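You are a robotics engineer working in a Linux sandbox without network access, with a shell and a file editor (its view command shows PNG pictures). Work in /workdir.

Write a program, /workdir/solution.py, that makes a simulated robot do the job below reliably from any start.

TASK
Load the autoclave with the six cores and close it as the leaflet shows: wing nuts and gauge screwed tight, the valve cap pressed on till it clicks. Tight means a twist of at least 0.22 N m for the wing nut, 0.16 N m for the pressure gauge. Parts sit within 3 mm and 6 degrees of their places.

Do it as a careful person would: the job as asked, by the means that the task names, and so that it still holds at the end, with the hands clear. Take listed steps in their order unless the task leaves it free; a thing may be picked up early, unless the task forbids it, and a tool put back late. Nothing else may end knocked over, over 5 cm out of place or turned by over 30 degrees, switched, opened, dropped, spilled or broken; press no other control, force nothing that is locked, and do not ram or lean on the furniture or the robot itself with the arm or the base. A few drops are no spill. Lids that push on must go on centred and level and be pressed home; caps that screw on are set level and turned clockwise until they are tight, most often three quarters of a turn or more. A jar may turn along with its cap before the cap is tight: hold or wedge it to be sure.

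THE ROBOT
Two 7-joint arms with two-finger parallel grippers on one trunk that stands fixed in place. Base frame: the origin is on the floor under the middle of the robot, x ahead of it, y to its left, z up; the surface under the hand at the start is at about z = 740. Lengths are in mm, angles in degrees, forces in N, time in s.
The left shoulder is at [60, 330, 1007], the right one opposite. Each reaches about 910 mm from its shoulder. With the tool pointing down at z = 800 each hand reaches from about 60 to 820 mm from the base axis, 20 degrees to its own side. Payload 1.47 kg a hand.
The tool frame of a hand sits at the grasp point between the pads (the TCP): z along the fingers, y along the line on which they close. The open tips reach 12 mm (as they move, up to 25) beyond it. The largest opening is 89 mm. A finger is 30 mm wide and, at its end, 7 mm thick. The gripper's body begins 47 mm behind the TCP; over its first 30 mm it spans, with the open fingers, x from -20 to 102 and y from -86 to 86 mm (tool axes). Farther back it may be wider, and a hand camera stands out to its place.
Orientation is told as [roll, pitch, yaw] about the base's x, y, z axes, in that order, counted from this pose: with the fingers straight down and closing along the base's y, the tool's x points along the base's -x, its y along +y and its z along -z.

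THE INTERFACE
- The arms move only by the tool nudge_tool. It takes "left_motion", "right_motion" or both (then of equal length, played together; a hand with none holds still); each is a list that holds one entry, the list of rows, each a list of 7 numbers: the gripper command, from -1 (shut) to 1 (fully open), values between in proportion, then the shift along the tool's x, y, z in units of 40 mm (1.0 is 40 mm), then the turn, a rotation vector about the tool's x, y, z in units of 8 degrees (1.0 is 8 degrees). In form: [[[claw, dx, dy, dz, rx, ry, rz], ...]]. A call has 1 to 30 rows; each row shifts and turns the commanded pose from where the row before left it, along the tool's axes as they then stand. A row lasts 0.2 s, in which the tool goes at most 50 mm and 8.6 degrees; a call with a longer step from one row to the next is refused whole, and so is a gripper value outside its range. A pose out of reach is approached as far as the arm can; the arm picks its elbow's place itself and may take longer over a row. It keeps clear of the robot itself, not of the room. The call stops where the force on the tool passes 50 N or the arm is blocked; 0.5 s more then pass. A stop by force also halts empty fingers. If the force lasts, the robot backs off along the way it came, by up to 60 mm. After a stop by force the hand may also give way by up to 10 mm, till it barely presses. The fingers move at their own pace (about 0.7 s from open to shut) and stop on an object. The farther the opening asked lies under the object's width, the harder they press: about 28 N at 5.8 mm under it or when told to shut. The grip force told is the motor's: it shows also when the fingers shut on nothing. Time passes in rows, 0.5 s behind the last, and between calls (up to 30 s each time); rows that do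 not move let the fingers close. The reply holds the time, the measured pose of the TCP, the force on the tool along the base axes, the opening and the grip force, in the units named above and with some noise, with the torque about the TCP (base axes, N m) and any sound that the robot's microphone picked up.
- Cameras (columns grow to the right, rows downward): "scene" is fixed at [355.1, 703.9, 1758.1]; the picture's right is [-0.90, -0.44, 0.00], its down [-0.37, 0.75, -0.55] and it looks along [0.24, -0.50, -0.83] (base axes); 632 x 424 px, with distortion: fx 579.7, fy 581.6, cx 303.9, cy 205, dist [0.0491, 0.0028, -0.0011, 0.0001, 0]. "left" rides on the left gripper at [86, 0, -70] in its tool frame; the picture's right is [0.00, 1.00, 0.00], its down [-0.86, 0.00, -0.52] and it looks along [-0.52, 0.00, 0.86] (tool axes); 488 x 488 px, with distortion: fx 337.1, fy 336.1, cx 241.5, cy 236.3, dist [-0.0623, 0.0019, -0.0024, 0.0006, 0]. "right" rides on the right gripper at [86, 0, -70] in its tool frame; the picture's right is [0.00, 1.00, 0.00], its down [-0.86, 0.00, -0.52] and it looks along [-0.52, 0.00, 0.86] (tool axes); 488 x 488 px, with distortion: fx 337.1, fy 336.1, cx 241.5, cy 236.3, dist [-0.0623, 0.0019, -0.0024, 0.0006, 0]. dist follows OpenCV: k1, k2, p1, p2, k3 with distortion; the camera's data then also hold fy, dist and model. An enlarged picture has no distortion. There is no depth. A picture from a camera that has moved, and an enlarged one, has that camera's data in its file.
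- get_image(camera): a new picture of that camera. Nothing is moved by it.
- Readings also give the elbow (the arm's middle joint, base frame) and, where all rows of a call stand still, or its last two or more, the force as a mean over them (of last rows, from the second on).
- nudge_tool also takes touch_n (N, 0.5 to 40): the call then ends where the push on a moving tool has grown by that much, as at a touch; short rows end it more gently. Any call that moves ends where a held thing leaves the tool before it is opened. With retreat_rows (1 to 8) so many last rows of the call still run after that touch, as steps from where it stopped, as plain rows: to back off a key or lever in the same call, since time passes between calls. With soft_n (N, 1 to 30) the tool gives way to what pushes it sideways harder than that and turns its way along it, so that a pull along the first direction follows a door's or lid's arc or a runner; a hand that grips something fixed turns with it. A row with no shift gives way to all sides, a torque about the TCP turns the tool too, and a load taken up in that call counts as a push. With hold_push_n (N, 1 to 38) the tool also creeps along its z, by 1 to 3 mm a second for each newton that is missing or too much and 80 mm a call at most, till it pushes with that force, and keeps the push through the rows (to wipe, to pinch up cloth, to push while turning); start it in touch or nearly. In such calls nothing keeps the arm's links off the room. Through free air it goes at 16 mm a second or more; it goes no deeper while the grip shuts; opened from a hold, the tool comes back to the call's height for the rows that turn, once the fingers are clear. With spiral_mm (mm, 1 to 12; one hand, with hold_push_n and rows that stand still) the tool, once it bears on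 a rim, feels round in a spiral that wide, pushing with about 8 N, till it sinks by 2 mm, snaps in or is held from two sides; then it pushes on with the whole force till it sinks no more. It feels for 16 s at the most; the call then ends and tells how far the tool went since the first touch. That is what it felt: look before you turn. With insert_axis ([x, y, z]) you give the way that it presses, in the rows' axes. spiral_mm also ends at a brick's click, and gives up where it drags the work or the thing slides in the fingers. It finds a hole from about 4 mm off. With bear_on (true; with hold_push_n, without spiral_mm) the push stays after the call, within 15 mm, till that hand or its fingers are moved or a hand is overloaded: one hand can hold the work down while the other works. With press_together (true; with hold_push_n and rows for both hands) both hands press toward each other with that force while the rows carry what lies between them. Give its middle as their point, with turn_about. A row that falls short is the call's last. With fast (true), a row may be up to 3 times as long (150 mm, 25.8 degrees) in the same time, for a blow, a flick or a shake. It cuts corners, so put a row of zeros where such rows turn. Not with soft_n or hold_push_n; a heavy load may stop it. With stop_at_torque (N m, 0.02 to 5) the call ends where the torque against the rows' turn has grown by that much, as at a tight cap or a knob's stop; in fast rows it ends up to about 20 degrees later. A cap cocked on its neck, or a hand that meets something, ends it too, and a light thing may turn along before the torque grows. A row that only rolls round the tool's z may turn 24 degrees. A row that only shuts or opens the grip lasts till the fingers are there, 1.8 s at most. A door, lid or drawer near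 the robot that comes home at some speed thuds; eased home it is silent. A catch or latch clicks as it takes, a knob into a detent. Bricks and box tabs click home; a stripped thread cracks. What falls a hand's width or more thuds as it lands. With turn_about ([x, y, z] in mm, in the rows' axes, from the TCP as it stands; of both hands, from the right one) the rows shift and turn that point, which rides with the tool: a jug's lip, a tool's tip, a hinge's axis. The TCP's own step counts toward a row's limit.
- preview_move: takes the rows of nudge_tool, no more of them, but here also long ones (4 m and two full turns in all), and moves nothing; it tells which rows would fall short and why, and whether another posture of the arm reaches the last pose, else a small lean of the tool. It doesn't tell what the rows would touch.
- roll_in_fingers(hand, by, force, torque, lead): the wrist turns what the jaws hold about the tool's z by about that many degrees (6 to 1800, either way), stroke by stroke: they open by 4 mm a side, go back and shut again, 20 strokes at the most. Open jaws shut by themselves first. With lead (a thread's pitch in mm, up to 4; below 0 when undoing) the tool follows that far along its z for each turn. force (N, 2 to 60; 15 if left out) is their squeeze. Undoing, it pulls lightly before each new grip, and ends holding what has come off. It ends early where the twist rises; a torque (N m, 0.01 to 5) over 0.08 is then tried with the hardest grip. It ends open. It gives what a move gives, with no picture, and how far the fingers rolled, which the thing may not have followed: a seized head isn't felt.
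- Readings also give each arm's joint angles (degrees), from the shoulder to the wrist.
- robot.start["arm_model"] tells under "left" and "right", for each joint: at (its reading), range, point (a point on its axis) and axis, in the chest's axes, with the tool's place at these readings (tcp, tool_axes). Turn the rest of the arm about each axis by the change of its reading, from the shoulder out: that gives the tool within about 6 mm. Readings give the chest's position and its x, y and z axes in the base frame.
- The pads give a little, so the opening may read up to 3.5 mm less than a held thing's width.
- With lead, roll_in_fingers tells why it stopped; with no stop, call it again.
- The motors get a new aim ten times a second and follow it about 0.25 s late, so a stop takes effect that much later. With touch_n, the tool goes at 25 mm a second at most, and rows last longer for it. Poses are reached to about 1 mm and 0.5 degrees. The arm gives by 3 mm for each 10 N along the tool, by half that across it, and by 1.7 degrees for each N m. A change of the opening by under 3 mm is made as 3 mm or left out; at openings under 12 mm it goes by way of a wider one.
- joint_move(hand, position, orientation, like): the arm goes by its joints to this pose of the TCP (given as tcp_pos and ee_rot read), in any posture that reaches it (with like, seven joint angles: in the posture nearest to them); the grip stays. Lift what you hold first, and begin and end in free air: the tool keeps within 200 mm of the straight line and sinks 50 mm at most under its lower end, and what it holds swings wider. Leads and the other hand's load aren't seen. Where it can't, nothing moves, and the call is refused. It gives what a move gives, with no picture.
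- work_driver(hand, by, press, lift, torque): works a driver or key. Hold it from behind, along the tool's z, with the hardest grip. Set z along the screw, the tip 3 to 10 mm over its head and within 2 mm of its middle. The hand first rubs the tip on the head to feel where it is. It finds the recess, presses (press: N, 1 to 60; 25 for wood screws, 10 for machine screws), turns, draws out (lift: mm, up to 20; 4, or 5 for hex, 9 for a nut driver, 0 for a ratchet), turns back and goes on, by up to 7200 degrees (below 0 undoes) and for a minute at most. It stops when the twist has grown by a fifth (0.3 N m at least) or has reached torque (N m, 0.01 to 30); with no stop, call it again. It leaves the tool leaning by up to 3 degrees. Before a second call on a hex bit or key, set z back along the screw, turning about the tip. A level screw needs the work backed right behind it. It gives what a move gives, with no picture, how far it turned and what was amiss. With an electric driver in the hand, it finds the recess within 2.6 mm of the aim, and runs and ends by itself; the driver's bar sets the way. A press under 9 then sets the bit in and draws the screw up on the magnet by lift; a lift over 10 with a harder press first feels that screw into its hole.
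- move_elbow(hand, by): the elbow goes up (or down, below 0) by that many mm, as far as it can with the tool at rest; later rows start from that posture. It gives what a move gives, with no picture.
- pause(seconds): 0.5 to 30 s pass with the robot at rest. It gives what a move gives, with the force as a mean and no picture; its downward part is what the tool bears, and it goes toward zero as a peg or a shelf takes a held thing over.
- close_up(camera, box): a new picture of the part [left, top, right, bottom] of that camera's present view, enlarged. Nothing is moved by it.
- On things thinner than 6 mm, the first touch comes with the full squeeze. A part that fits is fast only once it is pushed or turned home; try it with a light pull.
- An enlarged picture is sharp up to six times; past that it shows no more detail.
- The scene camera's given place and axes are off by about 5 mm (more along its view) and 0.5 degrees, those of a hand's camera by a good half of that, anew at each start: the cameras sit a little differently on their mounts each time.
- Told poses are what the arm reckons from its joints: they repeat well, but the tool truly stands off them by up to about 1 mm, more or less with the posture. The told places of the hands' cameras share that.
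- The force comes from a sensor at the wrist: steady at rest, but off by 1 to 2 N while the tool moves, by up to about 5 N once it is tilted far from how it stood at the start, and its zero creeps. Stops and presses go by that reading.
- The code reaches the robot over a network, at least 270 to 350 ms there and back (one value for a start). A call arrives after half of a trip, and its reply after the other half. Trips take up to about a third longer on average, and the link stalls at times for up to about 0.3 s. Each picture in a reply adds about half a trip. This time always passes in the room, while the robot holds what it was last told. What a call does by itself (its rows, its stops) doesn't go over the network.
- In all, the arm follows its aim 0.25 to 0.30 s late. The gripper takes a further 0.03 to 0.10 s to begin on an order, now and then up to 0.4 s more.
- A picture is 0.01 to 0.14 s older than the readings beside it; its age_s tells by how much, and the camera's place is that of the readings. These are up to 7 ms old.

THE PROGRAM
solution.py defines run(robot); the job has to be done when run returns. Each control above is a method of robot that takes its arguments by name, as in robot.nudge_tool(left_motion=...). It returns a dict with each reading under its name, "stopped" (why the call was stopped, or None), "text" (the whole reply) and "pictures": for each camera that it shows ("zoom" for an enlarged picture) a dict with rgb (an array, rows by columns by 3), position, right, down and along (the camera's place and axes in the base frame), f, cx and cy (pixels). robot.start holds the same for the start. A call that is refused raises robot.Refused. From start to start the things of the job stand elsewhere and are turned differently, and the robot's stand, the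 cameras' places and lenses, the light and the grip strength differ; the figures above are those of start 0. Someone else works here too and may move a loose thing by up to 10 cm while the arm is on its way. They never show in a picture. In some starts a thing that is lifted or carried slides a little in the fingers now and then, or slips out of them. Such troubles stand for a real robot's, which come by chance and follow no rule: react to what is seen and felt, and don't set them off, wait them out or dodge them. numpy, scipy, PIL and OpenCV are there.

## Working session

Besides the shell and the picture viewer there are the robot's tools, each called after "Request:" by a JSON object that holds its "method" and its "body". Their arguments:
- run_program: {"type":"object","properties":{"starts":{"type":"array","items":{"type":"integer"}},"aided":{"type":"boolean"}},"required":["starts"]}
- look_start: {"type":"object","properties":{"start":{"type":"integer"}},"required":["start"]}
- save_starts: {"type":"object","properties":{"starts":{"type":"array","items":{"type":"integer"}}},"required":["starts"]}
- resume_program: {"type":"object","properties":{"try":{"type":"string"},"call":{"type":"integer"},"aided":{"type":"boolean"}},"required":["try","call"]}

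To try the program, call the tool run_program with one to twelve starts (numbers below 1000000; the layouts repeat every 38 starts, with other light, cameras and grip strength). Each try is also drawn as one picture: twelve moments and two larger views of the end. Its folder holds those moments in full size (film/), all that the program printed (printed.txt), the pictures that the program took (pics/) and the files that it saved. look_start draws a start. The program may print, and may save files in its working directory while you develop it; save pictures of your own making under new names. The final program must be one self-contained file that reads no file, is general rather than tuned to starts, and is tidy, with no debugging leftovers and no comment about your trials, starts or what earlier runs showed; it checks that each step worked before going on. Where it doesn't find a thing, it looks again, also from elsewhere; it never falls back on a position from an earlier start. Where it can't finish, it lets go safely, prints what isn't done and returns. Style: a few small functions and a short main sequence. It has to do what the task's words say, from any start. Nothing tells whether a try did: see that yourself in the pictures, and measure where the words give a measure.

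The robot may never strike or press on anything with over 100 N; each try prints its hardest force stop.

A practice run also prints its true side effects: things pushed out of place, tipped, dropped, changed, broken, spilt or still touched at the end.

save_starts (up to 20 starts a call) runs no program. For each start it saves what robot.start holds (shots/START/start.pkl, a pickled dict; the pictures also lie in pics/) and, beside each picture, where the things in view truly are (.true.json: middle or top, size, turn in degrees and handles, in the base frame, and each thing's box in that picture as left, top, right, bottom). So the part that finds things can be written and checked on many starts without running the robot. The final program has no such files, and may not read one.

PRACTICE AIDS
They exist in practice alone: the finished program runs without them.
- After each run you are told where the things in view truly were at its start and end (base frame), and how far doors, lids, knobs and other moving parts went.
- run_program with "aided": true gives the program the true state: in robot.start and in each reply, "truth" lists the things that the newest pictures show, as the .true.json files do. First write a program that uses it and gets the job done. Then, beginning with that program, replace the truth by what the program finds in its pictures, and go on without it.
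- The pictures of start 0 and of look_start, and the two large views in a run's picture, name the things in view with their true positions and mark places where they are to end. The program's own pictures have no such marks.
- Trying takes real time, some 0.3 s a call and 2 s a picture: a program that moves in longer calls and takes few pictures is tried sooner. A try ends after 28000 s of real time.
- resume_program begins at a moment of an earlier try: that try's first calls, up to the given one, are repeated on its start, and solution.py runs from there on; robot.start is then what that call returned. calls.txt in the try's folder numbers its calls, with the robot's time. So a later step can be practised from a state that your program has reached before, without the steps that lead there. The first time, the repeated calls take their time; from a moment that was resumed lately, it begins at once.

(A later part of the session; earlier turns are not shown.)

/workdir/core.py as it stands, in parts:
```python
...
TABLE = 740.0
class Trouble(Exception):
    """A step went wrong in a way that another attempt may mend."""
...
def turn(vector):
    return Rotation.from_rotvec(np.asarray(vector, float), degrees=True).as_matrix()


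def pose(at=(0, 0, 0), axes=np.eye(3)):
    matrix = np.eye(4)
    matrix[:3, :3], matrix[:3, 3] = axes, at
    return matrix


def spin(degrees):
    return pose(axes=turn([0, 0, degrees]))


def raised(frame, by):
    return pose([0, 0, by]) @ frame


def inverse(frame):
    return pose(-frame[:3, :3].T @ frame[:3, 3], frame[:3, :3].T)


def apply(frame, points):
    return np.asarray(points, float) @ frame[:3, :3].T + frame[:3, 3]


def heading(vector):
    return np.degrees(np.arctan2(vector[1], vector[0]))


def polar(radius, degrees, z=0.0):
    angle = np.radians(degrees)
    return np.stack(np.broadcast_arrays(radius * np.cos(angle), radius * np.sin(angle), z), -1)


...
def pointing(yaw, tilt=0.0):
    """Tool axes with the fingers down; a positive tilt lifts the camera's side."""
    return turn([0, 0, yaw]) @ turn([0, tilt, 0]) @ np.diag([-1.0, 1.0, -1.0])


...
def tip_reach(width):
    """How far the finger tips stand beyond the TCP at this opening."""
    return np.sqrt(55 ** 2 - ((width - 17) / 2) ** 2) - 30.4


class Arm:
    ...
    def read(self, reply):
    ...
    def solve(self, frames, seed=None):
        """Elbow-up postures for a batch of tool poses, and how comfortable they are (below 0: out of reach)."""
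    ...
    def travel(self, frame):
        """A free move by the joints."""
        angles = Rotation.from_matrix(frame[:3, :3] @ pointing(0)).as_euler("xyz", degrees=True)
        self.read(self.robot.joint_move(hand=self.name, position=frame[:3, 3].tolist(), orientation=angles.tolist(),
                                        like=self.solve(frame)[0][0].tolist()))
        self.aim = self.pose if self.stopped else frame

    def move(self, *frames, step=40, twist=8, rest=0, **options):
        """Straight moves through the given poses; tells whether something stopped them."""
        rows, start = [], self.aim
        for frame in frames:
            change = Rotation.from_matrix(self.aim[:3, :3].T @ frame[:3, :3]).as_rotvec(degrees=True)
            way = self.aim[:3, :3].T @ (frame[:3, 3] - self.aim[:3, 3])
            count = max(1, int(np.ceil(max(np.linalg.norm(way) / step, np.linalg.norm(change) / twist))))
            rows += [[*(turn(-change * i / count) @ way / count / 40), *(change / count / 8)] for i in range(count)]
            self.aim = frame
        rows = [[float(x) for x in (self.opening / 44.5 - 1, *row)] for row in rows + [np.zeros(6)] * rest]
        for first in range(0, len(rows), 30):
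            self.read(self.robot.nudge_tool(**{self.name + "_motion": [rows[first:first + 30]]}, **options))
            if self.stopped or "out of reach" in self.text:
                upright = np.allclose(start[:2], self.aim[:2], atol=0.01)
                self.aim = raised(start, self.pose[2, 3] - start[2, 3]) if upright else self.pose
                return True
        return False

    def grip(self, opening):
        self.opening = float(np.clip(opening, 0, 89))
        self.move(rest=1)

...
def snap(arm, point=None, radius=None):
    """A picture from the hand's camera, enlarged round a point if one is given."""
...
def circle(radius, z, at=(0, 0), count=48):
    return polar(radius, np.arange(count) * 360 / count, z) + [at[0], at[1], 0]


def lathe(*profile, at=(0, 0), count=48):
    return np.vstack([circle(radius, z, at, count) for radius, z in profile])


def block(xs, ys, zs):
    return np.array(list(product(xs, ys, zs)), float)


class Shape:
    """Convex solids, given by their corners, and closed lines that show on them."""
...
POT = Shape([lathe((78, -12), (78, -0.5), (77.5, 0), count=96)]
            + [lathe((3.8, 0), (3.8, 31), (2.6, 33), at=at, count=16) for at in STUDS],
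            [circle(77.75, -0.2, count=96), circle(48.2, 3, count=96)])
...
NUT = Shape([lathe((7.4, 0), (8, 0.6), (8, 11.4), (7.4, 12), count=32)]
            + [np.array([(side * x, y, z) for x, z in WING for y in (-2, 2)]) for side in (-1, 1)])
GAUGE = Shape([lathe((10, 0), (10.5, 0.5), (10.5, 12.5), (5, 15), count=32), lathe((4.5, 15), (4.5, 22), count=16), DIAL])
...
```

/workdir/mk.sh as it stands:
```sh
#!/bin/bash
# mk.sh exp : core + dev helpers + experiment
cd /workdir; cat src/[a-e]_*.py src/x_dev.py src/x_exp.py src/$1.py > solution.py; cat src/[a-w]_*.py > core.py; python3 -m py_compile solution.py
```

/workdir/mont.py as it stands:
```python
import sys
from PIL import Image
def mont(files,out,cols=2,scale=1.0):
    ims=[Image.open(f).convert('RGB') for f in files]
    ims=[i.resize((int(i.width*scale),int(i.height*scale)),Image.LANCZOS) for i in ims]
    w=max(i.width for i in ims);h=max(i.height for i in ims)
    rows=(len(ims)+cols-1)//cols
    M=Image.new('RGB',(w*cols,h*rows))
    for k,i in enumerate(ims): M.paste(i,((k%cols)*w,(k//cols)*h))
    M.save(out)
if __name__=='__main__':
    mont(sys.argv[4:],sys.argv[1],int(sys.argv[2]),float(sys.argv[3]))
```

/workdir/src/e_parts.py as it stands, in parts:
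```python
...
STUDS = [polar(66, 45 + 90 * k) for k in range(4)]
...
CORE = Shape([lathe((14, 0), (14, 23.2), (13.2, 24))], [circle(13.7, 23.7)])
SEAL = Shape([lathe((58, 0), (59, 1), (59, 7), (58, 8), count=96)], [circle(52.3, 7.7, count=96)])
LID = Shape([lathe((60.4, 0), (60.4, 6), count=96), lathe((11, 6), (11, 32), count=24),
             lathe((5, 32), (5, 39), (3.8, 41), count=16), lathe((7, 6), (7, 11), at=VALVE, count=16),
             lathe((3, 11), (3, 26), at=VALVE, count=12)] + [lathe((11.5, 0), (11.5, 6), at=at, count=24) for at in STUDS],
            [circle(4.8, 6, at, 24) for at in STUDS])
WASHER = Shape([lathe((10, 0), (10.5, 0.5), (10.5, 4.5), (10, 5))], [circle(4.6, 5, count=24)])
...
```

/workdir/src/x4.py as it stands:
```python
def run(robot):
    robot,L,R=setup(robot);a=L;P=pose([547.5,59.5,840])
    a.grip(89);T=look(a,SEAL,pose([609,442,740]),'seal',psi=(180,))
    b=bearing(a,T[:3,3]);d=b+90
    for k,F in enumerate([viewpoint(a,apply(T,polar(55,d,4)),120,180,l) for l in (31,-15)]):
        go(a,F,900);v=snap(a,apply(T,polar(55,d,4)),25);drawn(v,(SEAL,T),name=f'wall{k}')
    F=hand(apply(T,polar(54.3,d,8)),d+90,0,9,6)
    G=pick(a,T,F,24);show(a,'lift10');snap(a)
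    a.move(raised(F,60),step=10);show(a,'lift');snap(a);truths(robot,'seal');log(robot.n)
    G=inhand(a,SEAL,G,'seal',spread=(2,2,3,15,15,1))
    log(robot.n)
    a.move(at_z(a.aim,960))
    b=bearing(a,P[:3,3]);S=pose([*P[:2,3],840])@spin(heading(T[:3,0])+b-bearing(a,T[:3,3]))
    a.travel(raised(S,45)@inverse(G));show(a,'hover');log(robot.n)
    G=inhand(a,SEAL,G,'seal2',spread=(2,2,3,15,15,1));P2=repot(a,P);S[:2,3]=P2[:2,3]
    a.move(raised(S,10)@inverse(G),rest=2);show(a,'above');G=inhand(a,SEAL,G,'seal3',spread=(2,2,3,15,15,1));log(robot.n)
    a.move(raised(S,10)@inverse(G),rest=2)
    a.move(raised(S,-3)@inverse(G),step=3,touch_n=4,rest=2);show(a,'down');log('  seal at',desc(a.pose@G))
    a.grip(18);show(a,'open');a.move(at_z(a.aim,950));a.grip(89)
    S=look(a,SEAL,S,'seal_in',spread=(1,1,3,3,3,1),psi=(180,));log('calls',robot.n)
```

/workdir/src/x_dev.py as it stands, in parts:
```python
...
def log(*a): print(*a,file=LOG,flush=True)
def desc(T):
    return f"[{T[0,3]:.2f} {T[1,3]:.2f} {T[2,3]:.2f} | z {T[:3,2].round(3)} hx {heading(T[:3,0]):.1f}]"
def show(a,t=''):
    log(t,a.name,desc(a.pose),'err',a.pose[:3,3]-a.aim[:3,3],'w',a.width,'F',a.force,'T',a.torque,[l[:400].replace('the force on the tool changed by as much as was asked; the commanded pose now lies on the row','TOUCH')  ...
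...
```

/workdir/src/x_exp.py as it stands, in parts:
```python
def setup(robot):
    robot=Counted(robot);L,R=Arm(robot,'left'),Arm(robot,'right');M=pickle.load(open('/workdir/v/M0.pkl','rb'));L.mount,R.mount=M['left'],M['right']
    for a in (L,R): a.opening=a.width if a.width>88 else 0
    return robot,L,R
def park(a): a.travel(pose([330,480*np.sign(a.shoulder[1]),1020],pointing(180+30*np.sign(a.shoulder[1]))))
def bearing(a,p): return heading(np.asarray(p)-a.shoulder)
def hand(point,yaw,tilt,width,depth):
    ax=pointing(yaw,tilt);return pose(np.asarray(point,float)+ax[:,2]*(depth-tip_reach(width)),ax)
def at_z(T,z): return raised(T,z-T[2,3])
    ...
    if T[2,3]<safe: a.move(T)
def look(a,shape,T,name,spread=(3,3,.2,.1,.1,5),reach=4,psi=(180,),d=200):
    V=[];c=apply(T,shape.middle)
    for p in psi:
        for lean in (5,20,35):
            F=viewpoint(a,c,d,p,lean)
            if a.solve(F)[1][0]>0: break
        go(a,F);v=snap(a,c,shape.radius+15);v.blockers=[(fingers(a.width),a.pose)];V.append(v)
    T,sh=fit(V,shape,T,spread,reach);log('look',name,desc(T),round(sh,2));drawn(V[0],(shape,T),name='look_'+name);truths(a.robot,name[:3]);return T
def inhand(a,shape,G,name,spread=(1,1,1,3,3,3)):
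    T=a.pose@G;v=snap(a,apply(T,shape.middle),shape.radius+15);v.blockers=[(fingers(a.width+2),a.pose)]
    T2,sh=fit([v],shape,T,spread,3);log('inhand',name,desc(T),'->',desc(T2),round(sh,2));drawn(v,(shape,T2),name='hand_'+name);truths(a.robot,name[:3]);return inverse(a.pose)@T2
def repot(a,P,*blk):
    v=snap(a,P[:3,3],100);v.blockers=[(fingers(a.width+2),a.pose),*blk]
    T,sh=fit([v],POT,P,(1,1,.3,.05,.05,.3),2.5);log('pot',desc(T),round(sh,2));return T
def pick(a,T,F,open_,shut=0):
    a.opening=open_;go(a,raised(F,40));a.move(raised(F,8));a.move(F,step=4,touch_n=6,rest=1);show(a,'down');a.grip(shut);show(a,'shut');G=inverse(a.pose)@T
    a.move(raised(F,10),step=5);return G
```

```bash
cd /workdir; d=$(ls -d runs/* | tail -1); cat $d/log.txt $d/printed.txt; tail -1 $d/calls.txt; python3 mont.py v/a.png 3 0.67 $d/{wall0,wall1,hand_seal,hand_seal2,hand_seal3,look_seal_in}.png
```

```text
look seal [608.56 441.39 739.71 | z [-0.  0.  1.] hx 0.1] 0.99
   truth red seal [609.0, 442.0, 744.0] -98.0 0 [740.0, 748.0]
down left [597.50 494.80 765.90 | z [-0.  0. -1.] hx 11.7] err [-0.19  0.2  -0.25] w 23.5 F [-0.2  0.  -0.3] T [ 0.01 -0.02  0.01] ['clock: 116.7']
shut left [597.40 494.80 765.80 | z [-0.  0. -1.] hx 11.7] err [-0.29  0.2  -0.35] w 9.2 F [-0.01  0.14 -0.2 ] T [-0.02  0.03  0.01] ['clock: 117.9']
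lift10 left [597.00 494.80 776.20 | z [-0.  0. -1.] hx 11.7] err [-0.69  0.2   0.05] w 9.2 F [ 0.1  0.  -0.4] T [0.01 0.   0.02] ['clock: 119.3']
lift left [597.50 494.40 825.30 | z [-0.  0. -1.] hx 11.7] err [-0.19 -0.2  -0.85] w 9.2 F [ 0.1  0.  -0.7] T [0.02 0.02 0.01] ['clock: 121.8']
   truth red seal [609.0, 441.0, 804.0] -99.0 0 [800.0, 808.0]
23
inhand seal [608.66 440.99 799.21 | z [-0.  0.  1.] hx 0.1] -> [608.05 440.08 798.95 | z [0. 0. 1.] hx 0.0] 0.94
   truth red seal [609.0, 441.0, 804.0] -99.0 0 [800.0, 808.0]
24
hover left [575.10 108.70 912.10 | z [ 0. -0. -1.] hx -28.5] err [0.41 1.   0.75] w 8.8 F [ 0.   0.  -0.8] T [ 0.02 -0.01  0.  ] ['clock: 127.1']
26
inhand seal2 [548.21 60.34 885.75 | z [-0.  0.  1.] hx -40.2] -> [548.82 60.58 887.64 | z [-0.01 -0.02  1.  ] hx -40.2] 0.9
   truth red seal [549.0, 61.0, 892.0] -140.0 2 [886.0, 898.0]
pot [547.67 59.48 839.70 | z [0. 0. 1.] hx 0.2] 0.78
above left [577.60 107.70 897.00 | z [ 0.02 -0.02 -1.  ] hx -28.5] err [ 3.14 -0.27 23.87] w 8.8 F [-13.72   5.23  34.01] T [ 0.16 -0.19  0.09] ['clock: 129.4']
inhand seal3 [551.75 59.06 873.12 | z [-0.03  0.    1.  ] hx -40.2] -> [552.05 58.95 873.05 | z [-0.03  0.01  1.  ] hx -40.1] 0.9
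   truth red seal [552.0, 60.0, 878.0] -140.0 2 [871.0, 885.0]
30
down left [578.00 108.00 897.20 | z [ 0.02 -0.02 -1.  ] hx -28.8] err [3.79 0.03 0.  ] w 8.8 F [-2.1  0.2  3. ] T [ 0.02 -0.04  0.01] ['clock: 132.6', "stopped in row 2 (left hand): TOUCH's line, as far along as the tool got"]
  seal at [552.21 59.33 873.34 | z [-0.03  0.01  1.  ] hx -40.4]
open left [578.20 106.70 897.50 | z [ 0.02 -0.03 -1.  ] hx -28.7] err [ 3.99 -1.27  0.3 ] w 17.6 F [0.06 0.12 0.2 ] T [-0.05  0.03  0.01] ['clock: 135.1']
look seal_in [548.30 59.25 839.29 | z [0. 0. 1.] hx -40.4] 0.98
   truth red seal [549.0, 60.0, 844.0] -140.0 0 [840.0, 848.0]
calls 38
99 140.6 s close_up
```

View /workdir/v/a.png

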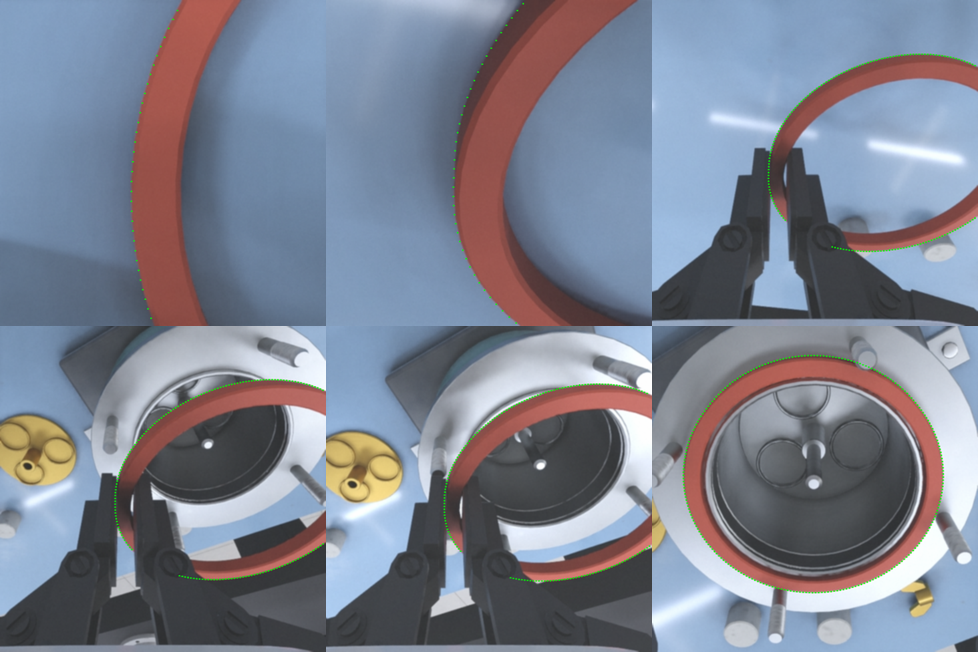

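```bash
cd /workdir
python3 - <<'E'
s=open('src/e_parts.py').read()
s=s.replace("circle(52.3, 7.7, count=96)","circle(52.3, 8, count=96)")
open('src/e_parts.py','w').write(s)
E
cat >> src/x_exp.py <<'E'
def lying(at,az): return pose(at,turn([0,0,az])@turn([0,90,0])@turn([0,0,90]))
def psi(a,F): return (heading(F[:3,1])-90-bearing(a,F[:3,3]))%360
def best(a,Fs): return Fs[int(np.argmax(a.solve(np.array(Fs))[1]))]
E
cat > src/x5.py <<'E'
def run(robot):
    robot,L,R=setup(robot);a=R;P=pose([547.5,59.5,840]);park(L)
    T=look(a,LID,pose([734,-139,740])@spin(88.5),'lid',psi=(180,))
    S=pose([*P[:2,3],848])@spin(-90)
    C=[hand(apply(T,[0,0,32]),y,0,22,18) for y in range(0,360,10)]
    e=np.minimum(a.solve(np.array(C))[1],a.solve(np.array([raised(S,40)@inverse(T)@F for F in C]))[1]);F=C[int(e.argmax())];log(e)
    G=pick(a,T,F,36);a.move(raised(F,40),step=10,rest=3);show(a,'lift');G=inhand(a,LID,G,'lid')
    a.move(at_z(a.aim,940));a.travel(raised(S,42)@inverse(G));show(a,'hover');log(robot.n)
    G=inhand(a,LID,G,'lid2');P2=repot(a,P,(LID,a.pose@G));S[:2,3]=P2[:2,3]
    a.move(raised(S,32)@inverse(G),rest=2);show(a,'above');log('  lid at',desc(a.pose@G));snap(a)
    a.move(raised(S,-5)@inverse(G),step=3,touch_n=8,rest=2);show(a,'down');log('  lid at',desc(a.pose@G))
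    a.grip(36);show(a,'open');a.move(at_z(a.aim,950));a.grip(89)
    S=look(a,LID,S,'lid_in',spread=(1,1,3,3,3,1),psi=(180,));log('calls',robot.n)
    T=look(a,WASHER,pose([435,-113,755]),'washer',psi=(180,),d=160)
    F=hand(apply(T,[0,0,5]),bearing(a,T[:3,3])+180,0,21,5)
    G=pick(a,T,F,34);a.move(raised(F,40),step=10);show(a,'lift');G=inhand(a,WASHER,G,'washer')
    S=pose(apply(P,STUDS[2])+[0,0,14])@spin(heading(T[:3,0])+225-180-bearing(a,T[:3,3])+180)
    a.move(at_z(a.aim,940));a.travel(raised(S,40)@inverse(G));show(a,'hover');log(robot.n)
    G=inhand(a,WASHER,G,'washer2');P2=repot(a,P,(LID,pose([*P[:2,3],848])@spin(-90)));S[:2,3]=apply(P2,STUDS[2])[:2]
    a.move(raised(S,24)@inverse(G),rest=2);show(a,'above');log('  at',desc(a.pose@G));snap(a,a.pose[:3,3]-[0,0,25],30)
    a.move(raised(S,-3)@inverse(G),step=3,touch_n=4,rest=2);show(a,'down');log('  at',desc(a.pose@G))
    a.grip(30);show(a,'open');a.move(at_z(a.aim,950));a.grip(89)
    S=look(a,WASHER,S,'washer_in',spread=(1,1,3,3,3,1),psi=(180,));log('calls',robot.n)
E
./mk.sh x5
```

```text
(no output)
```

Request:
{"method": "resume_program", "body": {"try": "015_start0", "call": 99, "aided": true}}

```text
start 0: the program crashed; ended at 150 s after 6 calls; force stops 0; side effects: none; picture: runs/016_start0/film.png
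truly, at the start (base frame, mm): lower carrier middle [702.0, 234.0, 779.0], turned 91.0 degrees; core shelf middle [563.0, 230.0, 754.0], turned -80.0 degrees; concrete core middle [428.0, 194.0, 752.0], turned -5.0 degrees; concrete core middle [394.0, 127.0, 752.0], turned 60.0 degrees; concrete core middle [764.0, 63.0, 752.0], turned -125.0 degrees; concrete core middle [496.0, 324.0, 752.0], turned 135.0 degrees; concrete core middle [356.0, 270.0, 752.0], turned 90.0 degrees; concrete core middle [487.0, 398.0, 752.0], turned -171.0 degrees; red seal middle [672.0, 415.0, 744.0], turned -92.0 degrees; autoclave lid middle [734.0, -139.0, 760.0], turned 88.0 degrees; thick washer middle [435.0, -113.0, 757.0], turned -98.0 degrees; thick washer middle [428.0, -163.0, 757.0], turned -98.0 degrees; thick washer middle [421.0, -212.0, 757.0], turned -98.0 degrees; thick washer middle [413.0, -262.0, 757.0], turned -98.0 degrees; wing nut middle [382.0, 57.0, 748.0], turned 174.0 degrees; wing nut middle [426.0, -48.0, 748.0], turned 67.0 degrees
truly, at the end (base frame, mm): lower carrier middle [548.0, 60.0, 799.0], turned 16.0 degrees; core shelf middle [563.0, 230.0, 754.0], turned -80.0 degrees; concrete core middle [428.0, 194.0, 752.0], turned -5.0 degrees; concrete core middle [394.0, 127.0, 752.0], turned 60.0 degrees; concrete core middle [764.0, 63.0, 752.0], turned -125.0 degrees; concrete core middle [496.0, 324.0, 752.0], turned 135.0 degrees; concrete core middle [487.0, 398.0, 752.0], turned -171.0 degrees; red seal middle [549.0, 60.0, 844.0], turned -142.0 degrees; autoclave lid middle [734.0, -139.0, 760.0], turned 88.0 degrees; thick washer middle [435.0, -113.0, 757.0], turned -98.0 degrees; thick washer middle [428.0, -163.0, 757.0], turned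 -98.0 degrees; thick washer middle [421.0, -212.0, 757.0], turned -98.0 degrees; thick washer middle [413.0, -262.0, 757.0], turned -98.0 degrees; wing nut middle [382.0, 57.0, 748.0], turned 174.0 degrees; wing nut middle [426.0, -48.0, 748.0], turned 67.0 degrees; wing nut middle [505.0, -378.0, 748.0], turned -30.0 degrees
Traceback (most recent call last):
  File "solution.py", line 436, in run
    G=pick(a,T,F,36);a.move(raised(F,40),step=10,rest=3);show(a,'lift');G=inhand(a,LID,G,'lid')
  File "solution.py", line 425, in pick
    a.opening=open_;go(a,raised(F,40));a.move(raised(F,8));a.move(F,step=4,touch_n=6,rest=1);show(a,'down');a.grip(shut);show(a,'shut');G=inverse(a.pose)@T
                    ~~^^^^^^^^^^^^^^^^
  File "solution.py", line 408, in go
    a.travel(at_z(T,max(safe,T[2,3])))
    ~~~~~~~~^^^^^^^^^^^^^^^^^^^^^^^^^^
  File "solution.py", line 136, in travel
    self.read(self.robot.joint_move(hand=self.name, position=frame[:3, 3].tolist(), orientation=angles.tolist(),
              ~~~~~~~~~~~~~~~~~~~~~^^^^^^^^^^^^^^^^^^^^^^^^^^^^^^^^^^^^^^^^^^^^^^^^^^^^^^^^^^^^^^^^^^^^^^^^^^^^^
  File "solution.py", line 387, in f
    s.n+=1;r=getattr(s.r,k)(**kw);s.last=r;return r
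             ~~~~~~~~~~~~~~^^^^^^
Refused: it found no way there; nothing moved
```

```bash
cd /workdir; d=$(ls -d runs/* | tail -1); cat $d/log.txt $d/printed.txt; tail -1 $d/calls.txt; python3 mont.py v/a.png 3 0.67 $d/{hand_lid,hand_lid2,look_lid_in,look_washer,hand_washer2,look_washer_in}.png
```

```text
look lid [733.26 -139.33 740.12 | z [0. 0. 1.] hx 88.8] 0.77
   truth autoclave lid [734.0, -139.0, 760.0] 88.0 0 [740.0, 781.0]
[-14.18 -24.18 -99.   -15.81  -5.81   4.19  14.19  24.19  34.19  44.19  47.12  47.11  47.11  47.11  47.11  37.42  27.42  17.42   7.42  -2.58 -12.58 -22.58 -99.   -17.41  -7.41   2.59  12.59  22.59
  32.59  42.59  45.82  35.82  25.82  15.82   5.82  -4.18]
Traceback (most recent call last):
  File "solution.py", line 436, in run
    G=pick(a,T,F,36);a.move(raised(F,40),step=10,rest=3);show(a,'lift');G=inhand(a,LID,G,'lid')
  File "solution.py", line 425, in pick
    a.opening=open_;go(a,raised(F,40));a.move(raised(F,8));a.move(F,step=4,touch_n=6,rest=1);show(a,'down');a.grip(shut);show(a,'shut');G=inverse(a.pose)@T
                    ~~^^^^^^^^^^^^^^^^
  File "solution.py", line 408, in go
    a.travel(at_z(T,max(safe,T[2,3])))
    ~~~~~~~~^^^^^^^^^^^^^^^^^^^^^^^^^^
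  File "solution.py", line 136, in travel
    self.read(self.robot.joint_move(hand=self.name, position=frame[:3, 3].tolist(), orientation=angles.tolist(),
              ~~~~~~~~~~~~~~~~~~~~~^^^^^^^^^^^^^^^^^^^^^^^^^^^^^^^^^^^^^^^^^^^^^^^^^^^^^^^^^^^^^^^^^^^^^^^^^^^^^
  File "solution.py", line 387, in f
    s.n+=1;r=getattr(s.r,k)(**kw);s.last=r;return r
             ~~~~~~~~~~~~~~^^^^^^
Refused: it found no way there; nothing moved
104 150.0 s nudge_toolTraceback (most recent call last):
  File "/workdir/mont.py", line 12, in <module>
    mont(sys.argv[4:],sys.argv[1],int(sys.argv[2]),float(sys.argv[3]))
    ~~~~^^^^^^^^^^^^^^^^^^^^^^^^^^^^^^^^^^^^^^^^^^^^^^^^^^^^^^^^^^^^^^
  File "/workdir/mont.py", line 4, in mont
    ims=[Image.open(f).convert('RGB') for f in files]
         ~~~~~~~~~~^^^
    fp = builtins.open(filename, "rb")
FileNotFoundError: [Errno 2] No such file or directory: 'runs/016_start0/hand_lid.png'
```

View /workdir/v/a.png

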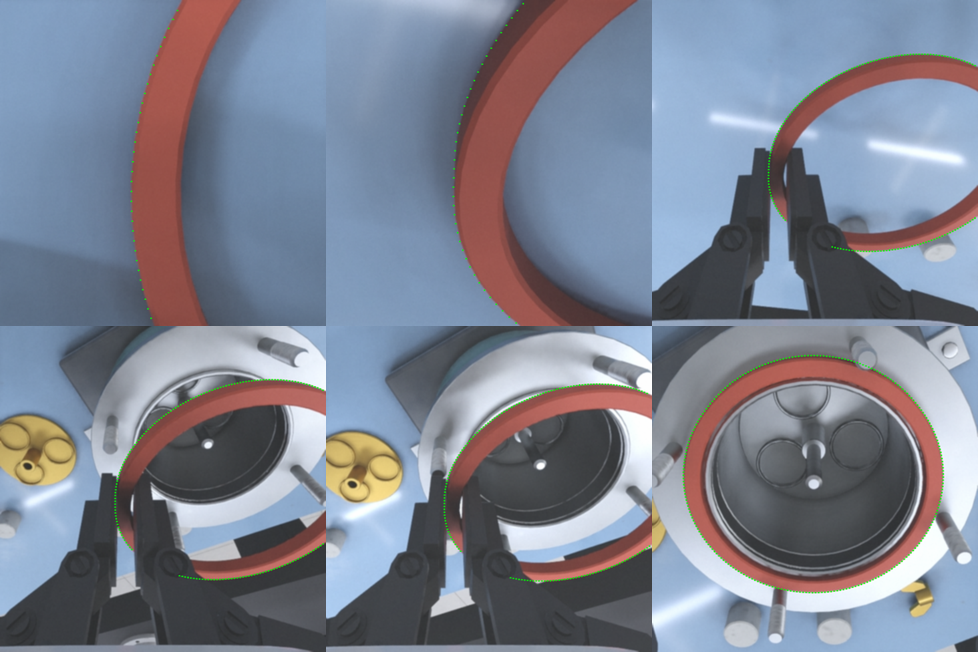

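```bash
cd /workdir; python3 - <<'E'
s=open('src/b_arm.py').read()
a=s.index("    def move(self")
s=s[:a]+'''    def arc(self, goal):
        """Poses from here to the goal round the shoulder, such that the wrist never winds past its stop."""
        ends = []
        for frame in (self.aim, goal):
            offset = frame[:3, 3] - self.shoulder
            yaw = heading(frame[:3, 1]) - 90
            lean = Rotation.from_matrix(pointing(yaw).T @ frame[:3, :3]).as_rotvec(degrees=True)
            wrist = (yaw - heading(offset - 200 * frame[:3, 2])) % 360
            ends.append([np.hypot(*offset[:2]), heading(offset), offset[2], heading(offset - 200 * frame[:3, 2]) + wrist, *lean])
        change = np.subtract(ends[1], ends[0])
        count = max(np.linalg.norm(goal[:3, 3] - self.aim[:3, 3]) / 30, np.linalg.norm(change[3:]) / 7.5)
        return np.array([pose(self.shoulder + polar(*row[:3]), pointing(row[3]) @ turn(row[4:]))
                         for row in np.linspace(*ends, int(count) + 2)])

'''+s[a:]
open('src/b_arm.py','w').write(s)
E
cat > src/f_room.py <<'E'


# ---------------------------------------------------------------- keeping clear

def lattice(xs, ys, zs):
    return block(*[np.linspace(*span, int(abs(span[1] - span[0]) / 7) + 2) if np.ndim(span) else [span]
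                   for span in (xs, ys, zs)])


def hand_points(width):
    """Points on the outside of the hand, in the tool's axes."""
    half, tip = width / 2, tip_reach(width)
    parts = [lattice((-15, 15), (half, half + 7), (tip - 40, tip)),
             lattice((-8.5, 8.5), half + 13.5, (tip - 40, tip - 9.5))]
    for back in np.arange(40, 70, 3):
        wide = 12.5 if back < 51 else 6.5
        parts.append(lattice((-wide, wide), half + np.interp(back, [40, 49, 56.5, 65, 70], [14, 25, 33.5, 50, 55]), tip - back))
    parts += [lattice((-22, 22), (0, 52), -47), lattice((22, 102), (0, 24), -55), lattice((-57, -22), (0, 38), -75),
              lathe(*[(48, z) for z in range(-290, -89, 15)], count=24)]
    return np.vstack(parts + [part * [1, -1, 1] for part in parts])


class Relief:
    """A map of how high things stand on the bench, a cell to the mm, grown sideways by a margin."""

    CORNER = np.array([-100, -900])

    def __init__(self, things, margin, floor=TABLE):
        self.height = np.full((1300, 1800), floor, np.float32)
        solids = [apply(frame, solid) for shape, frame in things for solid in shape.solids]
        for solid in sorted(solids, key=lambda solid: solid[:, 2].max()):
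            outline = cv2.convexHull(np.round(16 * (solid[:, :2] - self.CORNER)[:, ::-1]).astype(np.int32))
            cv2.fillConvexPoly(self.height, outline, max(floor, solid[:, 2].max()), shift=4)
        self.height = cv2.dilate(self.height, cv2.getStructuringElement(cv2.MORPH_ELLIPSE, (2 * margin + 1,) * 2))

    def gap(self, frames, points):
        """For each pose, how far the points could still sink."""
        frames = np.reshape(frames, (-1, 4, 4))
        placed = points @ frames[:, :3, :3].transpose(0, 2, 1) + frames[:, None, :3, 3]
        cells = np.clip(np.round(placed[..., :2] - self.CORNER).astype(int), 0, np.array(self.height.shape) - 1)
        return (placed[..., 2] - self.height[cells[..., 0], cells[..., 1]]).min(1)


def glide(arm, goal, things, load=np.zeros((0, 3))):
    """Takes the hand, with the points of its load, over everything to the goal or to just above it."""
    relief = Relief(things, 14, TABLE + 30)
    points = np.vstack([hand_points(arm.width), hand_points(max(arm.opening, arm.width)), load])
    path = arm.arc(goal)
    for _ in range(8):
        level = path[:, 2, 3] + np.maximum(0, 12 - relief.gap(path, points))
        level = np.maximum.reduce([level, np.append(level[1:], 0), np.append(0, level[:-1])])
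        path[:, 2, 3] = np.minimum(np.maximum.accumulate(level), np.maximum.accumulate(level[::-1])[::-1])
        far = np.flatnonzero(arm.solve(path)[1][1:-1] < -20) + 1
        if not len(far):
            break
        path[far, :2, 3] += 0.015 * (arm.shoulder[:2] - path[far, :2, 3])
    last = raised(goal, max(0, 12 - relief.gap(goal, points)[0]))
    if arm.move(*path, last, step=45, twist=8.4):
        raise Trouble("the way is blocked")
E
cat >> src/e_parts.py <<'E'


BODY = Shape([np.vstack([polar(radius, [7.5 * k, 7.5 * k + 7.5], z) for radius in radii for z in (-100, top)])
              for k in range(48) for radii, top in (((48.2, 51), 3), ((51, 78), 0))]
             + POT.solids[1:] + [block((-83, 83), (-83, 83), (-100, -84)), block((-14, 14), (-110, 110), (-100, -90)),
                                 block((83, 500), (-10, 10), (-100, -78)), lathe((49, -100), (49, -80))])
E
python3 - <<'E'
s=open('/workdir/src/x_exp.py').read()
a=s.index('def go(');b=s.index('def look(')
s=s[:a]+'''THINGS=[(BODY,pose([547.5,59.5,840])),(LID,pose([547.5,59.5,848])@spin(-90))]
def go(a,T,load=np.zeros((0,3))):
    if a.aim[2,3]>1000: a.travel(pose([450,a.shoulder[1]*.7,960],pointing(180)))
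    glide(a,T,THINGS,load)
    if a.aim[2,3]>T[2,3]+.1: a.move(T,step=5,touch_n=6)
'''+s[b:]
s=s.replace("go(a,F);v=snap","go(a,F);a.move(rest=1);v=snap").replace("go(a,F,900)","go(a,F)")
s=s.replace("def park(a): a.travel(","def park(a):\n    if a.pose[2,3]<950: a.move(at_z(a.aim,950))\n    a.travel(")
open('/workdir/src/x_exp.py','w').write(s)
s=open('/workdir/src/x5.py').read()
s=s.replace("a.move(at_z(a.aim,940));a.travel(raised(S,42)@inverse(G))","go(a,raised(S,42)@inverse(G),apply(G,LID.corners))").replace("a.move(at_z(a.aim,940));a.travel(raised(S,40)@inverse(G))","go(a,raised(S,40)@inverse(G),apply(G,WASHER.corners))")
s=s.replace("park(L)","park(L);LL=THINGS.pop()").replace("    S=look(a,LID,S","    THINGS.append(LL);S=look(a,LID,S")
open('/workdir/src/x5.py','w').write(s)
E
sed -i 's/\[a-e\]/[a-f]/' mk.sh; ./mk.sh x5; python3 - <<'E'
import sys;sys.path.insert(0,'/workdir')
from core import *
import time
t=time.time();r=Relief([(BODY,pose([547.5,59.5,840]))],14,770);print(time.time()-t,len(hand_points(28)))
r=Relief([(BODY,pose([547.5,59.5,840]))],0)
def hand(point,yaw,tilt,width,depth):
    ax=pointing(yaw,tilt);return pose(np.asarray(point,float)+ax[:,2]*(depth-tip_reach(width)),ax)
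for ring,x0,w,yaw,tilt,z in [(0,0,28,180,0,785.6),(0,0,64,180,0,802.2),(0,0,46,180,0,793),(0,14,28,180,0,788.5),(0,18,28,180,0,793.4),(0,22,28,180,0,796.4),(0,26,28,180,0,801.6),(0,24.5,28,180,10,788.3),(0,28,28,180,20,791.2),(0,0,28,135,0,806.9),(0,0,28,120,0,785.6),(120,18,28,150,0,794.8),(120,18,28,135,0,792.8),(120,18,28,120,0,807.6),(120,18,28,105,0,793.2),(120,18,28,90,0,795),(240,18,28,90,0,801.6),(240,18,28,75,0,793.8),(240,18,28,45,0,795.3)]:
    p=np.array([547.5,59.5,z+.9])+polar(x0,ring);print(ring,x0,w,yaw,tilt,r.gap(hand(p,yaw,tilt,w,0),hand_points(w)).round(1))
E
```

```text
0.08176016807556152 1420
0 0 28 180 0 [1.5]
0 0 64 180 0 [0.1]
0 0 46 180 0 [-0.1]
0 14 28 180 0 [1.4]
0 18 28 180 0 [0.3]
0 22 28 180 0 [-4.4]
0 26 28 180 0 [0.8]
0 24.5 28 180 10 [-3.4]
0 28 28 180 20 [1.4]
0 0 28 135 0 [-1.2]
0 0 28 120 0 [-7.2]
120 18 28 150 0 [-4.3]
120 18 28 135 0 [-3.3]
120 18 28 120 0 [-0.5]
120 18 28 105 0 [-2.9]
120 18 28 90 0 [-4.1]
240 18 28 90 0 [2.5]
240 18 28 75 0 [-2.3]
240 18 28 45 0 [-0.8]
```

Request:
{"method": "resume_program", "body": {"try": "015_start0", "call": 99, "aided": true}}

```text
start 0: the program ran to its end; ended at 223 s after 47 calls; force stops 0; side effects: none; picture: runs/017_start0/film.png
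truly, at the start (base frame, mm): lower carrier middle [702.0, 234.0, 779.0], turned 91.0 degrees; core shelf middle [563.0, 230.0, 754.0], turned -80.0 degrees; concrete core middle [428.0, 194.0, 752.0], turned -5.0 degrees; concrete core middle [394.0, 127.0, 752.0], turned 60.0 degrees; concrete core middle [764.0, 63.0, 752.0], turned -125.0 degrees; concrete core middle [496.0, 324.0, 752.0], turned 135.0 degrees; concrete core middle [356.0, 270.0, 752.0], turned 90.0 degrees; concrete core middle [487.0, 398.0, 752.0], turned -171.0 degrees; red seal middle [672.0, 415.0, 744.0], turned -92.0 degrees; autoclave lid middle [734.0, -139.0, 760.0], turned 88.0 degrees; thick washer middle [435.0, -113.0, 757.0], turned -98.0 degrees; thick washer middle [428.0, -163.0, 757.0], turned -98.0 degrees; thick washer middle [421.0, -212.0, 757.0], turned -98.0 degrees; thick washer middle [413.0, -262.0, 757.0], turned -98.0 degrees; wing nut middle [382.0, 57.0, 748.0], turned 174.0 degrees; wing nut middle [426.0, -48.0, 748.0], turned 67.0 degrees
truly, at the end (base frame, mm): lower carrier middle [548.0, 60.0, 799.0], turned 16.0 degrees; core shelf middle [563.0, 230.0, 754.0], turned -80.0 degrees; concrete core middle [428.0, 194.0, 752.0], turned -5.0 degrees; concrete core middle [394.0, 127.0, 752.0], turned 60.0 degrees; concrete core middle [764.0, 63.0, 752.0], turned -125.0 degrees; concrete core middle [496.0, 324.0, 752.0], turned 135.0 degrees; concrete core middle [356.0, 270.0, 752.0], turned 90.0 degrees; concrete core middle [487.0, 398.0, 752.0], turned -171.0 degrees; red seal middle [549.0, 60.0, 844.0], turned -142.0 degrees; autoclave lid middle [549.0, 60.0, 868.0], turned -90.0 degrees; thick washer middle [501.0, 13.0, 856.0], turned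 98.0 degrees; thick washer middle [428.0, -163.0, 757.0], turned -98.0 degrees; thick washer middle [421.0, -212.0, 757.0], turned -98.0 degrees; thick washer middle [413.0, -262.0, 757.0], turned -98.0 degrees; wing nut middle [382.0, 57.0, 748.0], turned 174.0 degrees; wing nut middle [426.0, -48.0, 748.0], turned 67.0 degrees
```

```bash
cd /workdir; d=$(ls -d runs/* | tail -1); cat $d/log.txt; tail -1 $d/calls.txt; python3 mont.py v/a.png 3 0.67 $d/{hand_lid,hand_lid2,look_lid_in,look_washer,hand_washer2,look_washer_in}.png
```

```text
look lid [733.24 -139.34 740.04 | z [-0.  0.  1.] hx 88.7] 0.76
   truth autoclave lid [734.0, -139.0, 760.0] 88.0 0 [740.0, 781.0]
[-14.18 -24.19 -99.   -15.81  -5.81   4.19  14.19  24.19  34.19  44.19  47.12  47.12  47.11  47.11  47.11  37.28  27.28  17.28   7.28  -2.72 -12.72 -22.72 -99.   -17.28  -7.28   2.72  12.72  22.72
  32.72  42.72  45.82  35.82  25.82  15.82   5.82  -4.18]
down right [732.80 -139.50 778.60 | z [ 0.  0. -1.] hx -80.1] err [-0.44 -0.16  0.02] w 35.9 F [-0.2 -0.1  0.4] T [ 0.02 -0.02  0.  ] ['clock: 159.3']
shut right [733.00 -139.40 779.10 | z [ 0.  0. -1.] hx -80.1] err [-0.24 -0.06  0.52] w 21.6 F [ 0.02 -0.11  0.59] T [ 0.02  0.08 -0.01] ['clock: 160.5']
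lift right [732.60 -139.00 818.00 | z [ 0.  0. -1.] hx -80.1] err [-0.64  0.34 -0.58] w 21.6 F [-0.62 -0.28 -6.45] T [ 0.03 -0.07  0.  ] ['clock: 164.0']
inhand lid [732.78 -138.96 778.94 | z [0. 0. 1.] hx 88.7] -> [732.43 -137.89 779.83 | z [-0.  0.  1.] hx 88.3] 0.67
   truth autoclave lid [732.0, -139.0, 800.0] 88.0 0 [779.0, 820.0]
hover right [547.50 60.40 927.80 | z [ 0. -0. -1.] hx 101.3] err [ 0.24 -0.31 -0.37] w 21.6 F [-0.8  0.  -6.9] T [ 0.01 -0.11  0.  ] ['clock: 170.8']
14
inhand lid2 [547.71 59.23 889.63 | z [ 0. -0.  1.] hx -90.3] -> [548.04 59.50 889.48 | z [0.   0.01 1.  ] hx -90.0] 0.76
   truth autoclave lid [548.0, 60.0, 910.0] -90.0 0 [889.0, 930.0]
pot [548.55 59.82 840.26 | z [0. 0. 1.] hx 0.3] 0.83
above right [548.10 60.50 918.70 | z [ 0. -0. -1.] hx 101.2] err [ 0.21 -0.    0.38] w 21.6 F [-0.47 -0.07 -6.71] T [-0.01 -0.1   0.  ] ['clock: 173.2']
  lid at [548.64 59.60 880.38 | z [0.   0.01 1.  ] hx -90.1]
down right [548.60 60.50 886.90 | z [ 0. -0. -1.] hx 101.2] err [ 0.71 -0.    0.  ] w 21.6 F [-0.4  0.5 -4.8] T [-0.02 -0.16  0.03] ['clock: 177.3', "stopped in row 14 (right hand): TOUCH's line, as far along as the tool got"]
  lid at [549.21 59.61 848.58 | z [0.   0.01 1.  ] hx -90.1]
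open right [548.80 60.70 887.20 | z [ 0.  0. -1.] hx 101.2] err [0.91 0.2  0.3 ] w 36.3 F [-0.52 -0.05 -1.07] T [ 0.   -0.08  0.01] ['clock: 178.6']
look lid_in [547.94 59.44 847.72 | z [-0. -0.  1.] hx -90.1] 0.78
   truth autoclave lid [549.0, 60.0, 868.0] -90.0 0 [848.0, 889.0]
calls 25
look washer [434.44 -114.01 755.23 | z [0. 0. 1.] hx -0.3] 0.86
   truth thick washer [435.0, -113.0, 757.0] -98.0 0 [755.0, 760.0]
   truth thick washer [428.0, -163.0, 757.0] -98.0 0 [755.0, 760.0]
   truth thick washer [421.0, -212.0, 757.0] -98.0 0 [755.0, 760.0]
   truth thick washer [413.0, -262.0, 757.0] -98.0 0 [755.0, 760.0]
down right [434.80 -114.10 780.60 | z [-0.01 -0.   -1.  ] hx 29.9] err [ 0.36 -0.09  0.81] w 34.0 F [-0.6 -0.2  0.5] T [ 0.03 -0.09  0.01] ['clock: 195.2']
shut right [434.80 -114.00 780.70 | z [-0. -0. -1.] hx 29.9] err [0.36 0.01 0.91] w 20.8 F [-0.41 -0.2   0.4 ] T [ 0.05 -0.06  0.01] ['clock: 196.6']
lift right [434.70 -114.00 820.20 | z [-0. -0. -1.] hx 29.9] err [0.26 0.01 0.41] w 20.8 F [-0.6 -0.2  0.1] T [ 0.03 -0.09 -0.01] ['clock: 199.2']
inhand washer [434.34 -114.01 794.73 | z [0. 0. 1.] hx -0.3] -> [434.35 -114.64 795.44 | z [-0.01  0.02  1.  ] hx -0.4] 0.72
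   truth thick washer [435.0, -114.0, 797.0] -98.0 2 [795.0, 800.0]
   truth thick washer [428.0, -163.0, 757.0] -98.0 0 [755.0, 760.0]
   truth thick washer [421.0, -212.0, 757.0] -98.0 0 [755.0, 760.0]
   truth thick washer [413.0, -262.0, 757.0] -98.0 0 [755.0, 760.0]
hover right [501.20 13.00 919.30 | z [ 0.01 -0.02 -1.  ] hx -134.8] err [0.94 0.46 0.54] w 20.8 F [-0.5  0.2  0.1] T [-0.03 -0.06  0.  ] ['clock: 205.4']
36
inhand washer2 [501.62 13.22 894.53 | z [0.01 0.   1.  ] hx -165.1] -> [501.77 12.31 893.57 | z [ 0.01 -0.    1.  ] hx -165.4] 0.72
   truth thick washer [501.0, 12.0, 896.0] 97.0 1 [893.0, 899.0]
   truth thick washer [428.0, -163.0, 757.0] -98.0 0 [755.0, 760.0]
   truth thick washer [421.0, -212.0, 757.0] -98.0 0 [755.0, 760.0]
   truth thick washer [413.0, -262.0, 757.0] -98.0 0 [755.0, 760.0]
pot [547.84 59.70 840.59 | z [ 0. -0.  1.] hx 0.3] 0.78
above right [501.50 14.00 904.20 | z [ 0.02 -0.03 -1.  ] hx -134.7] err [0.81 0.46 0.47] w 20.8 F [-0.49  0.16  0.  ] T [ 0.02 -0.1   0.01] ['clock: 207.8']
  at [502.20 13.13 878.48 | z [0.   0.01 1.  ] hx -165.3]
down right [501.30 13.90 879.80 | z [ 0.02 -0.03 -1.  ] hx -134.7] err [0.61 0.36 0.  ] w 20.8 F [-0.5 -0.5  1. ] T [ 0.05 -0.02  0.01] ['clock: 211.2', "stopped in row 11 (right hand): TOUCH's line, as far along as the tool got"]
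  at [502.00 13.03 854.08 | z [0.   0.01 1.  ] hx -165.3]
open right [501.30 13.90 879.80 | z [ 0.02 -0.03 -1.  ] hx -134.7] err [0.61 0.36 0.  ] w 29.6 F [-0.4  -0.22  0.55] T [ 0.05 -0.06  0.01] ['clock: 212.4']
look washer_in [500.74 12.23 854.99 | z [-0.  0.  1.] hx -165.2] 0.77
   truth thick washer [501.0, 13.0, 856.0] 98.0 0 [854.0, 859.0]
   truth thick washer [428.0, -163.0, 757.0] -98.0 0 [755.0, 760.0]
   truth thick washer [421.0, -212.0, 757.0] -98.0 0 [755.0, 760.0]
   truth thick washer [413.0, -262.0, 757.0] -98.0 0 [755.0, 760.0]
calls 47
146 222.7 s close_up
```

```bash
cd /workdir
cat >> src/x_exp.py <<'E'
def tilted(T,point,tilt,width,low,flip=False):
    """grasp of a lying thing from its top end; lower pad corner at height low"""
    az=heading(T[:3,2]);ax=pointing(az if tilt>0 else az+180,tilt);p=apply(T,point);t=np.radians(abs(tilt))
    s=(p[2]-low)/(np.sin(t)+np.cos(t));a=min(s,15)
    b=(p[2]-low-a*np.sin(t))/np.cos(t)
    up=ax[:,0]*np.sign(ax[2,0])
    return pose(p+up*(15-a)+ax[:,2]*(b-tip_reach(width)),ax)
def choose(a,Fs,w,things=None):
    Fs=np.array(Fs);g=Relief(things or THINGS,3).gap(Fs,hand_points(w));e=a.solve(Fs)[1];sc=np.minimum(e,30)+np.minimum(g,0)*20;i=int(sc.argmax());log('choose',i,'gap',g[i].round(1),'ease',e[i].round(),'psi',psi(a,Fs[i]).round());return i
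E
cat > src/x6.py <<'E'
def run(robot):
    robot,L,R=setup(robot);a=R;P=pose([547.5,59.5,840]);THINGS.append((GAUGE,lying([615.3,-67.5,751],258)))
    T=look(a,NUT,lying([566.8,-107.6,748],180),'wing',psi=(180,100),d=160,spread=(3,3,1,10,10,10))
    F=tilted(T,[0,0,15.5],58,37.8,741.5);log(desc(F),choose(a,[F],50))
    G=pick(a,T,F,50);a.move(raised(F,40),step=10);show(a,'lift');G=inhand(a,NUT,G,'wing',spread=(1,1,1,8,8,8))
    S=[pose([530,-130,740])@spin(y) for y in range(0,360,15)];S=S[choose(a,[raised(s,6)@inverse(G) for s in S],50)]
    go(a,raised(S,45)@inverse(G),apply(G,NUT.corners));G=inhand(a,NUT,G,'wing2',spread=(1,1,1,8,8,8));log(robot.n)
    a.move(raised(S,12)@inverse(G));a.move(raised(S,-3)@inverse(G),step=3,touch_n=3,rest=2);show(a,'down');log('  at',desc(a.pose@G));snap(a,apply(a.pose@G,[0,0,10]),35)
    a.grip(50);show(a,'open');a.move(raised(a.aim,50),step=10);a.grip(89)
    T=look(a,NUT,S,'wing_up',psi=(180,100),d=160,spread=(3,3,.2,.1,.1,10));log('calls',robot.n)
E
./mk.sh x6
```

```text
(no output)
```

Request:
{"method": "resume_program", "body": {"try": "017_start0", "call": 146, "aided": true}}

```text
start 0: the program ran to its end; ended at 268 s after 29 calls; force stops 1, the hardest at 68 N; side effects: none; picture: runs/018_start0/film.png
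truly, at the start (base frame, mm): lower carrier middle [702.0, 234.0, 779.0], turned 91.0 degrees; core shelf middle [563.0, 230.0, 754.0], turned -80.0 degrees; concrete core middle [428.0, 194.0, 752.0], turned -5.0 degrees; concrete core middle [394.0, 127.0, 752.0], turned 60.0 degrees; concrete core middle [764.0, 63.0, 752.0], turned -125.0 degrees; concrete core middle [496.0, 324.0, 752.0], turned 135.0 degrees; concrete core middle [356.0, 270.0, 752.0], turned 90.0 degrees; concrete core middle [487.0, 398.0, 752.0], turned -171.0 degrees; red seal middle [672.0, 415.0, 744.0], turned -92.0 degrees; autoclave lid middle [734.0, -139.0, 760.0], turned 88.0 degrees; thick washer middle [435.0, -113.0, 757.0], turned -98.0 degrees; thick washer middle [428.0, -163.0, 757.0], turned -98.0 degrees; thick washer middle [421.0, -212.0, 757.0], turned -98.0 degrees; thick washer middle [413.0, -262.0, 757.0], turned -98.0 degrees; wing nut middle [382.0, 57.0, 748.0], turned 174.0 degrees; wing nut middle [426.0, -48.0, 748.0], turned 67.0 degrees
truly, at the end (base frame, mm): lower carrier middle [548.0, 60.0, 799.0], turned 16.0 degrees; core shelf middle [563.0, 230.0, 754.0], turned -80.0 degrees; concrete core middle [428.0, 194.0, 752.0], turned -5.0 degrees; concrete core middle [394.0, 127.0, 752.0], turned 60.0 degrees; concrete core middle [764.0, 63.0, 752.0], turned -125.0 degrees; concrete core middle [496.0, 324.0, 752.0], turned 135.0 degrees; concrete core middle [356.0, 270.0, 752.0], turned 90.0 degrees; concrete core middle [487.0, 398.0, 752.0], turned -171.0 degrees; red seal middle [549.0, 60.0, 844.0], turned -142.0 degrees; autoclave lid middle [699.0, -84.0, 760.0], turned 131.0 degrees; thick washer middle [435.0, -113.0, 757.0], turned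 -98.0 degrees; thick washer middle [428.0, -163.0, 757.0], turned -98.0 degrees; thick washer middle [421.0, -212.0, 757.0], turned -98.0 degrees; thick washer middle [413.0, -262.0, 757.0], turned -98.0 degrees; wing nut middle [382.0, 57.0, 748.0], turned 174.0 degrees; wing nut middle [426.0, -48.0, 748.0], turned 67.0 degrees
```

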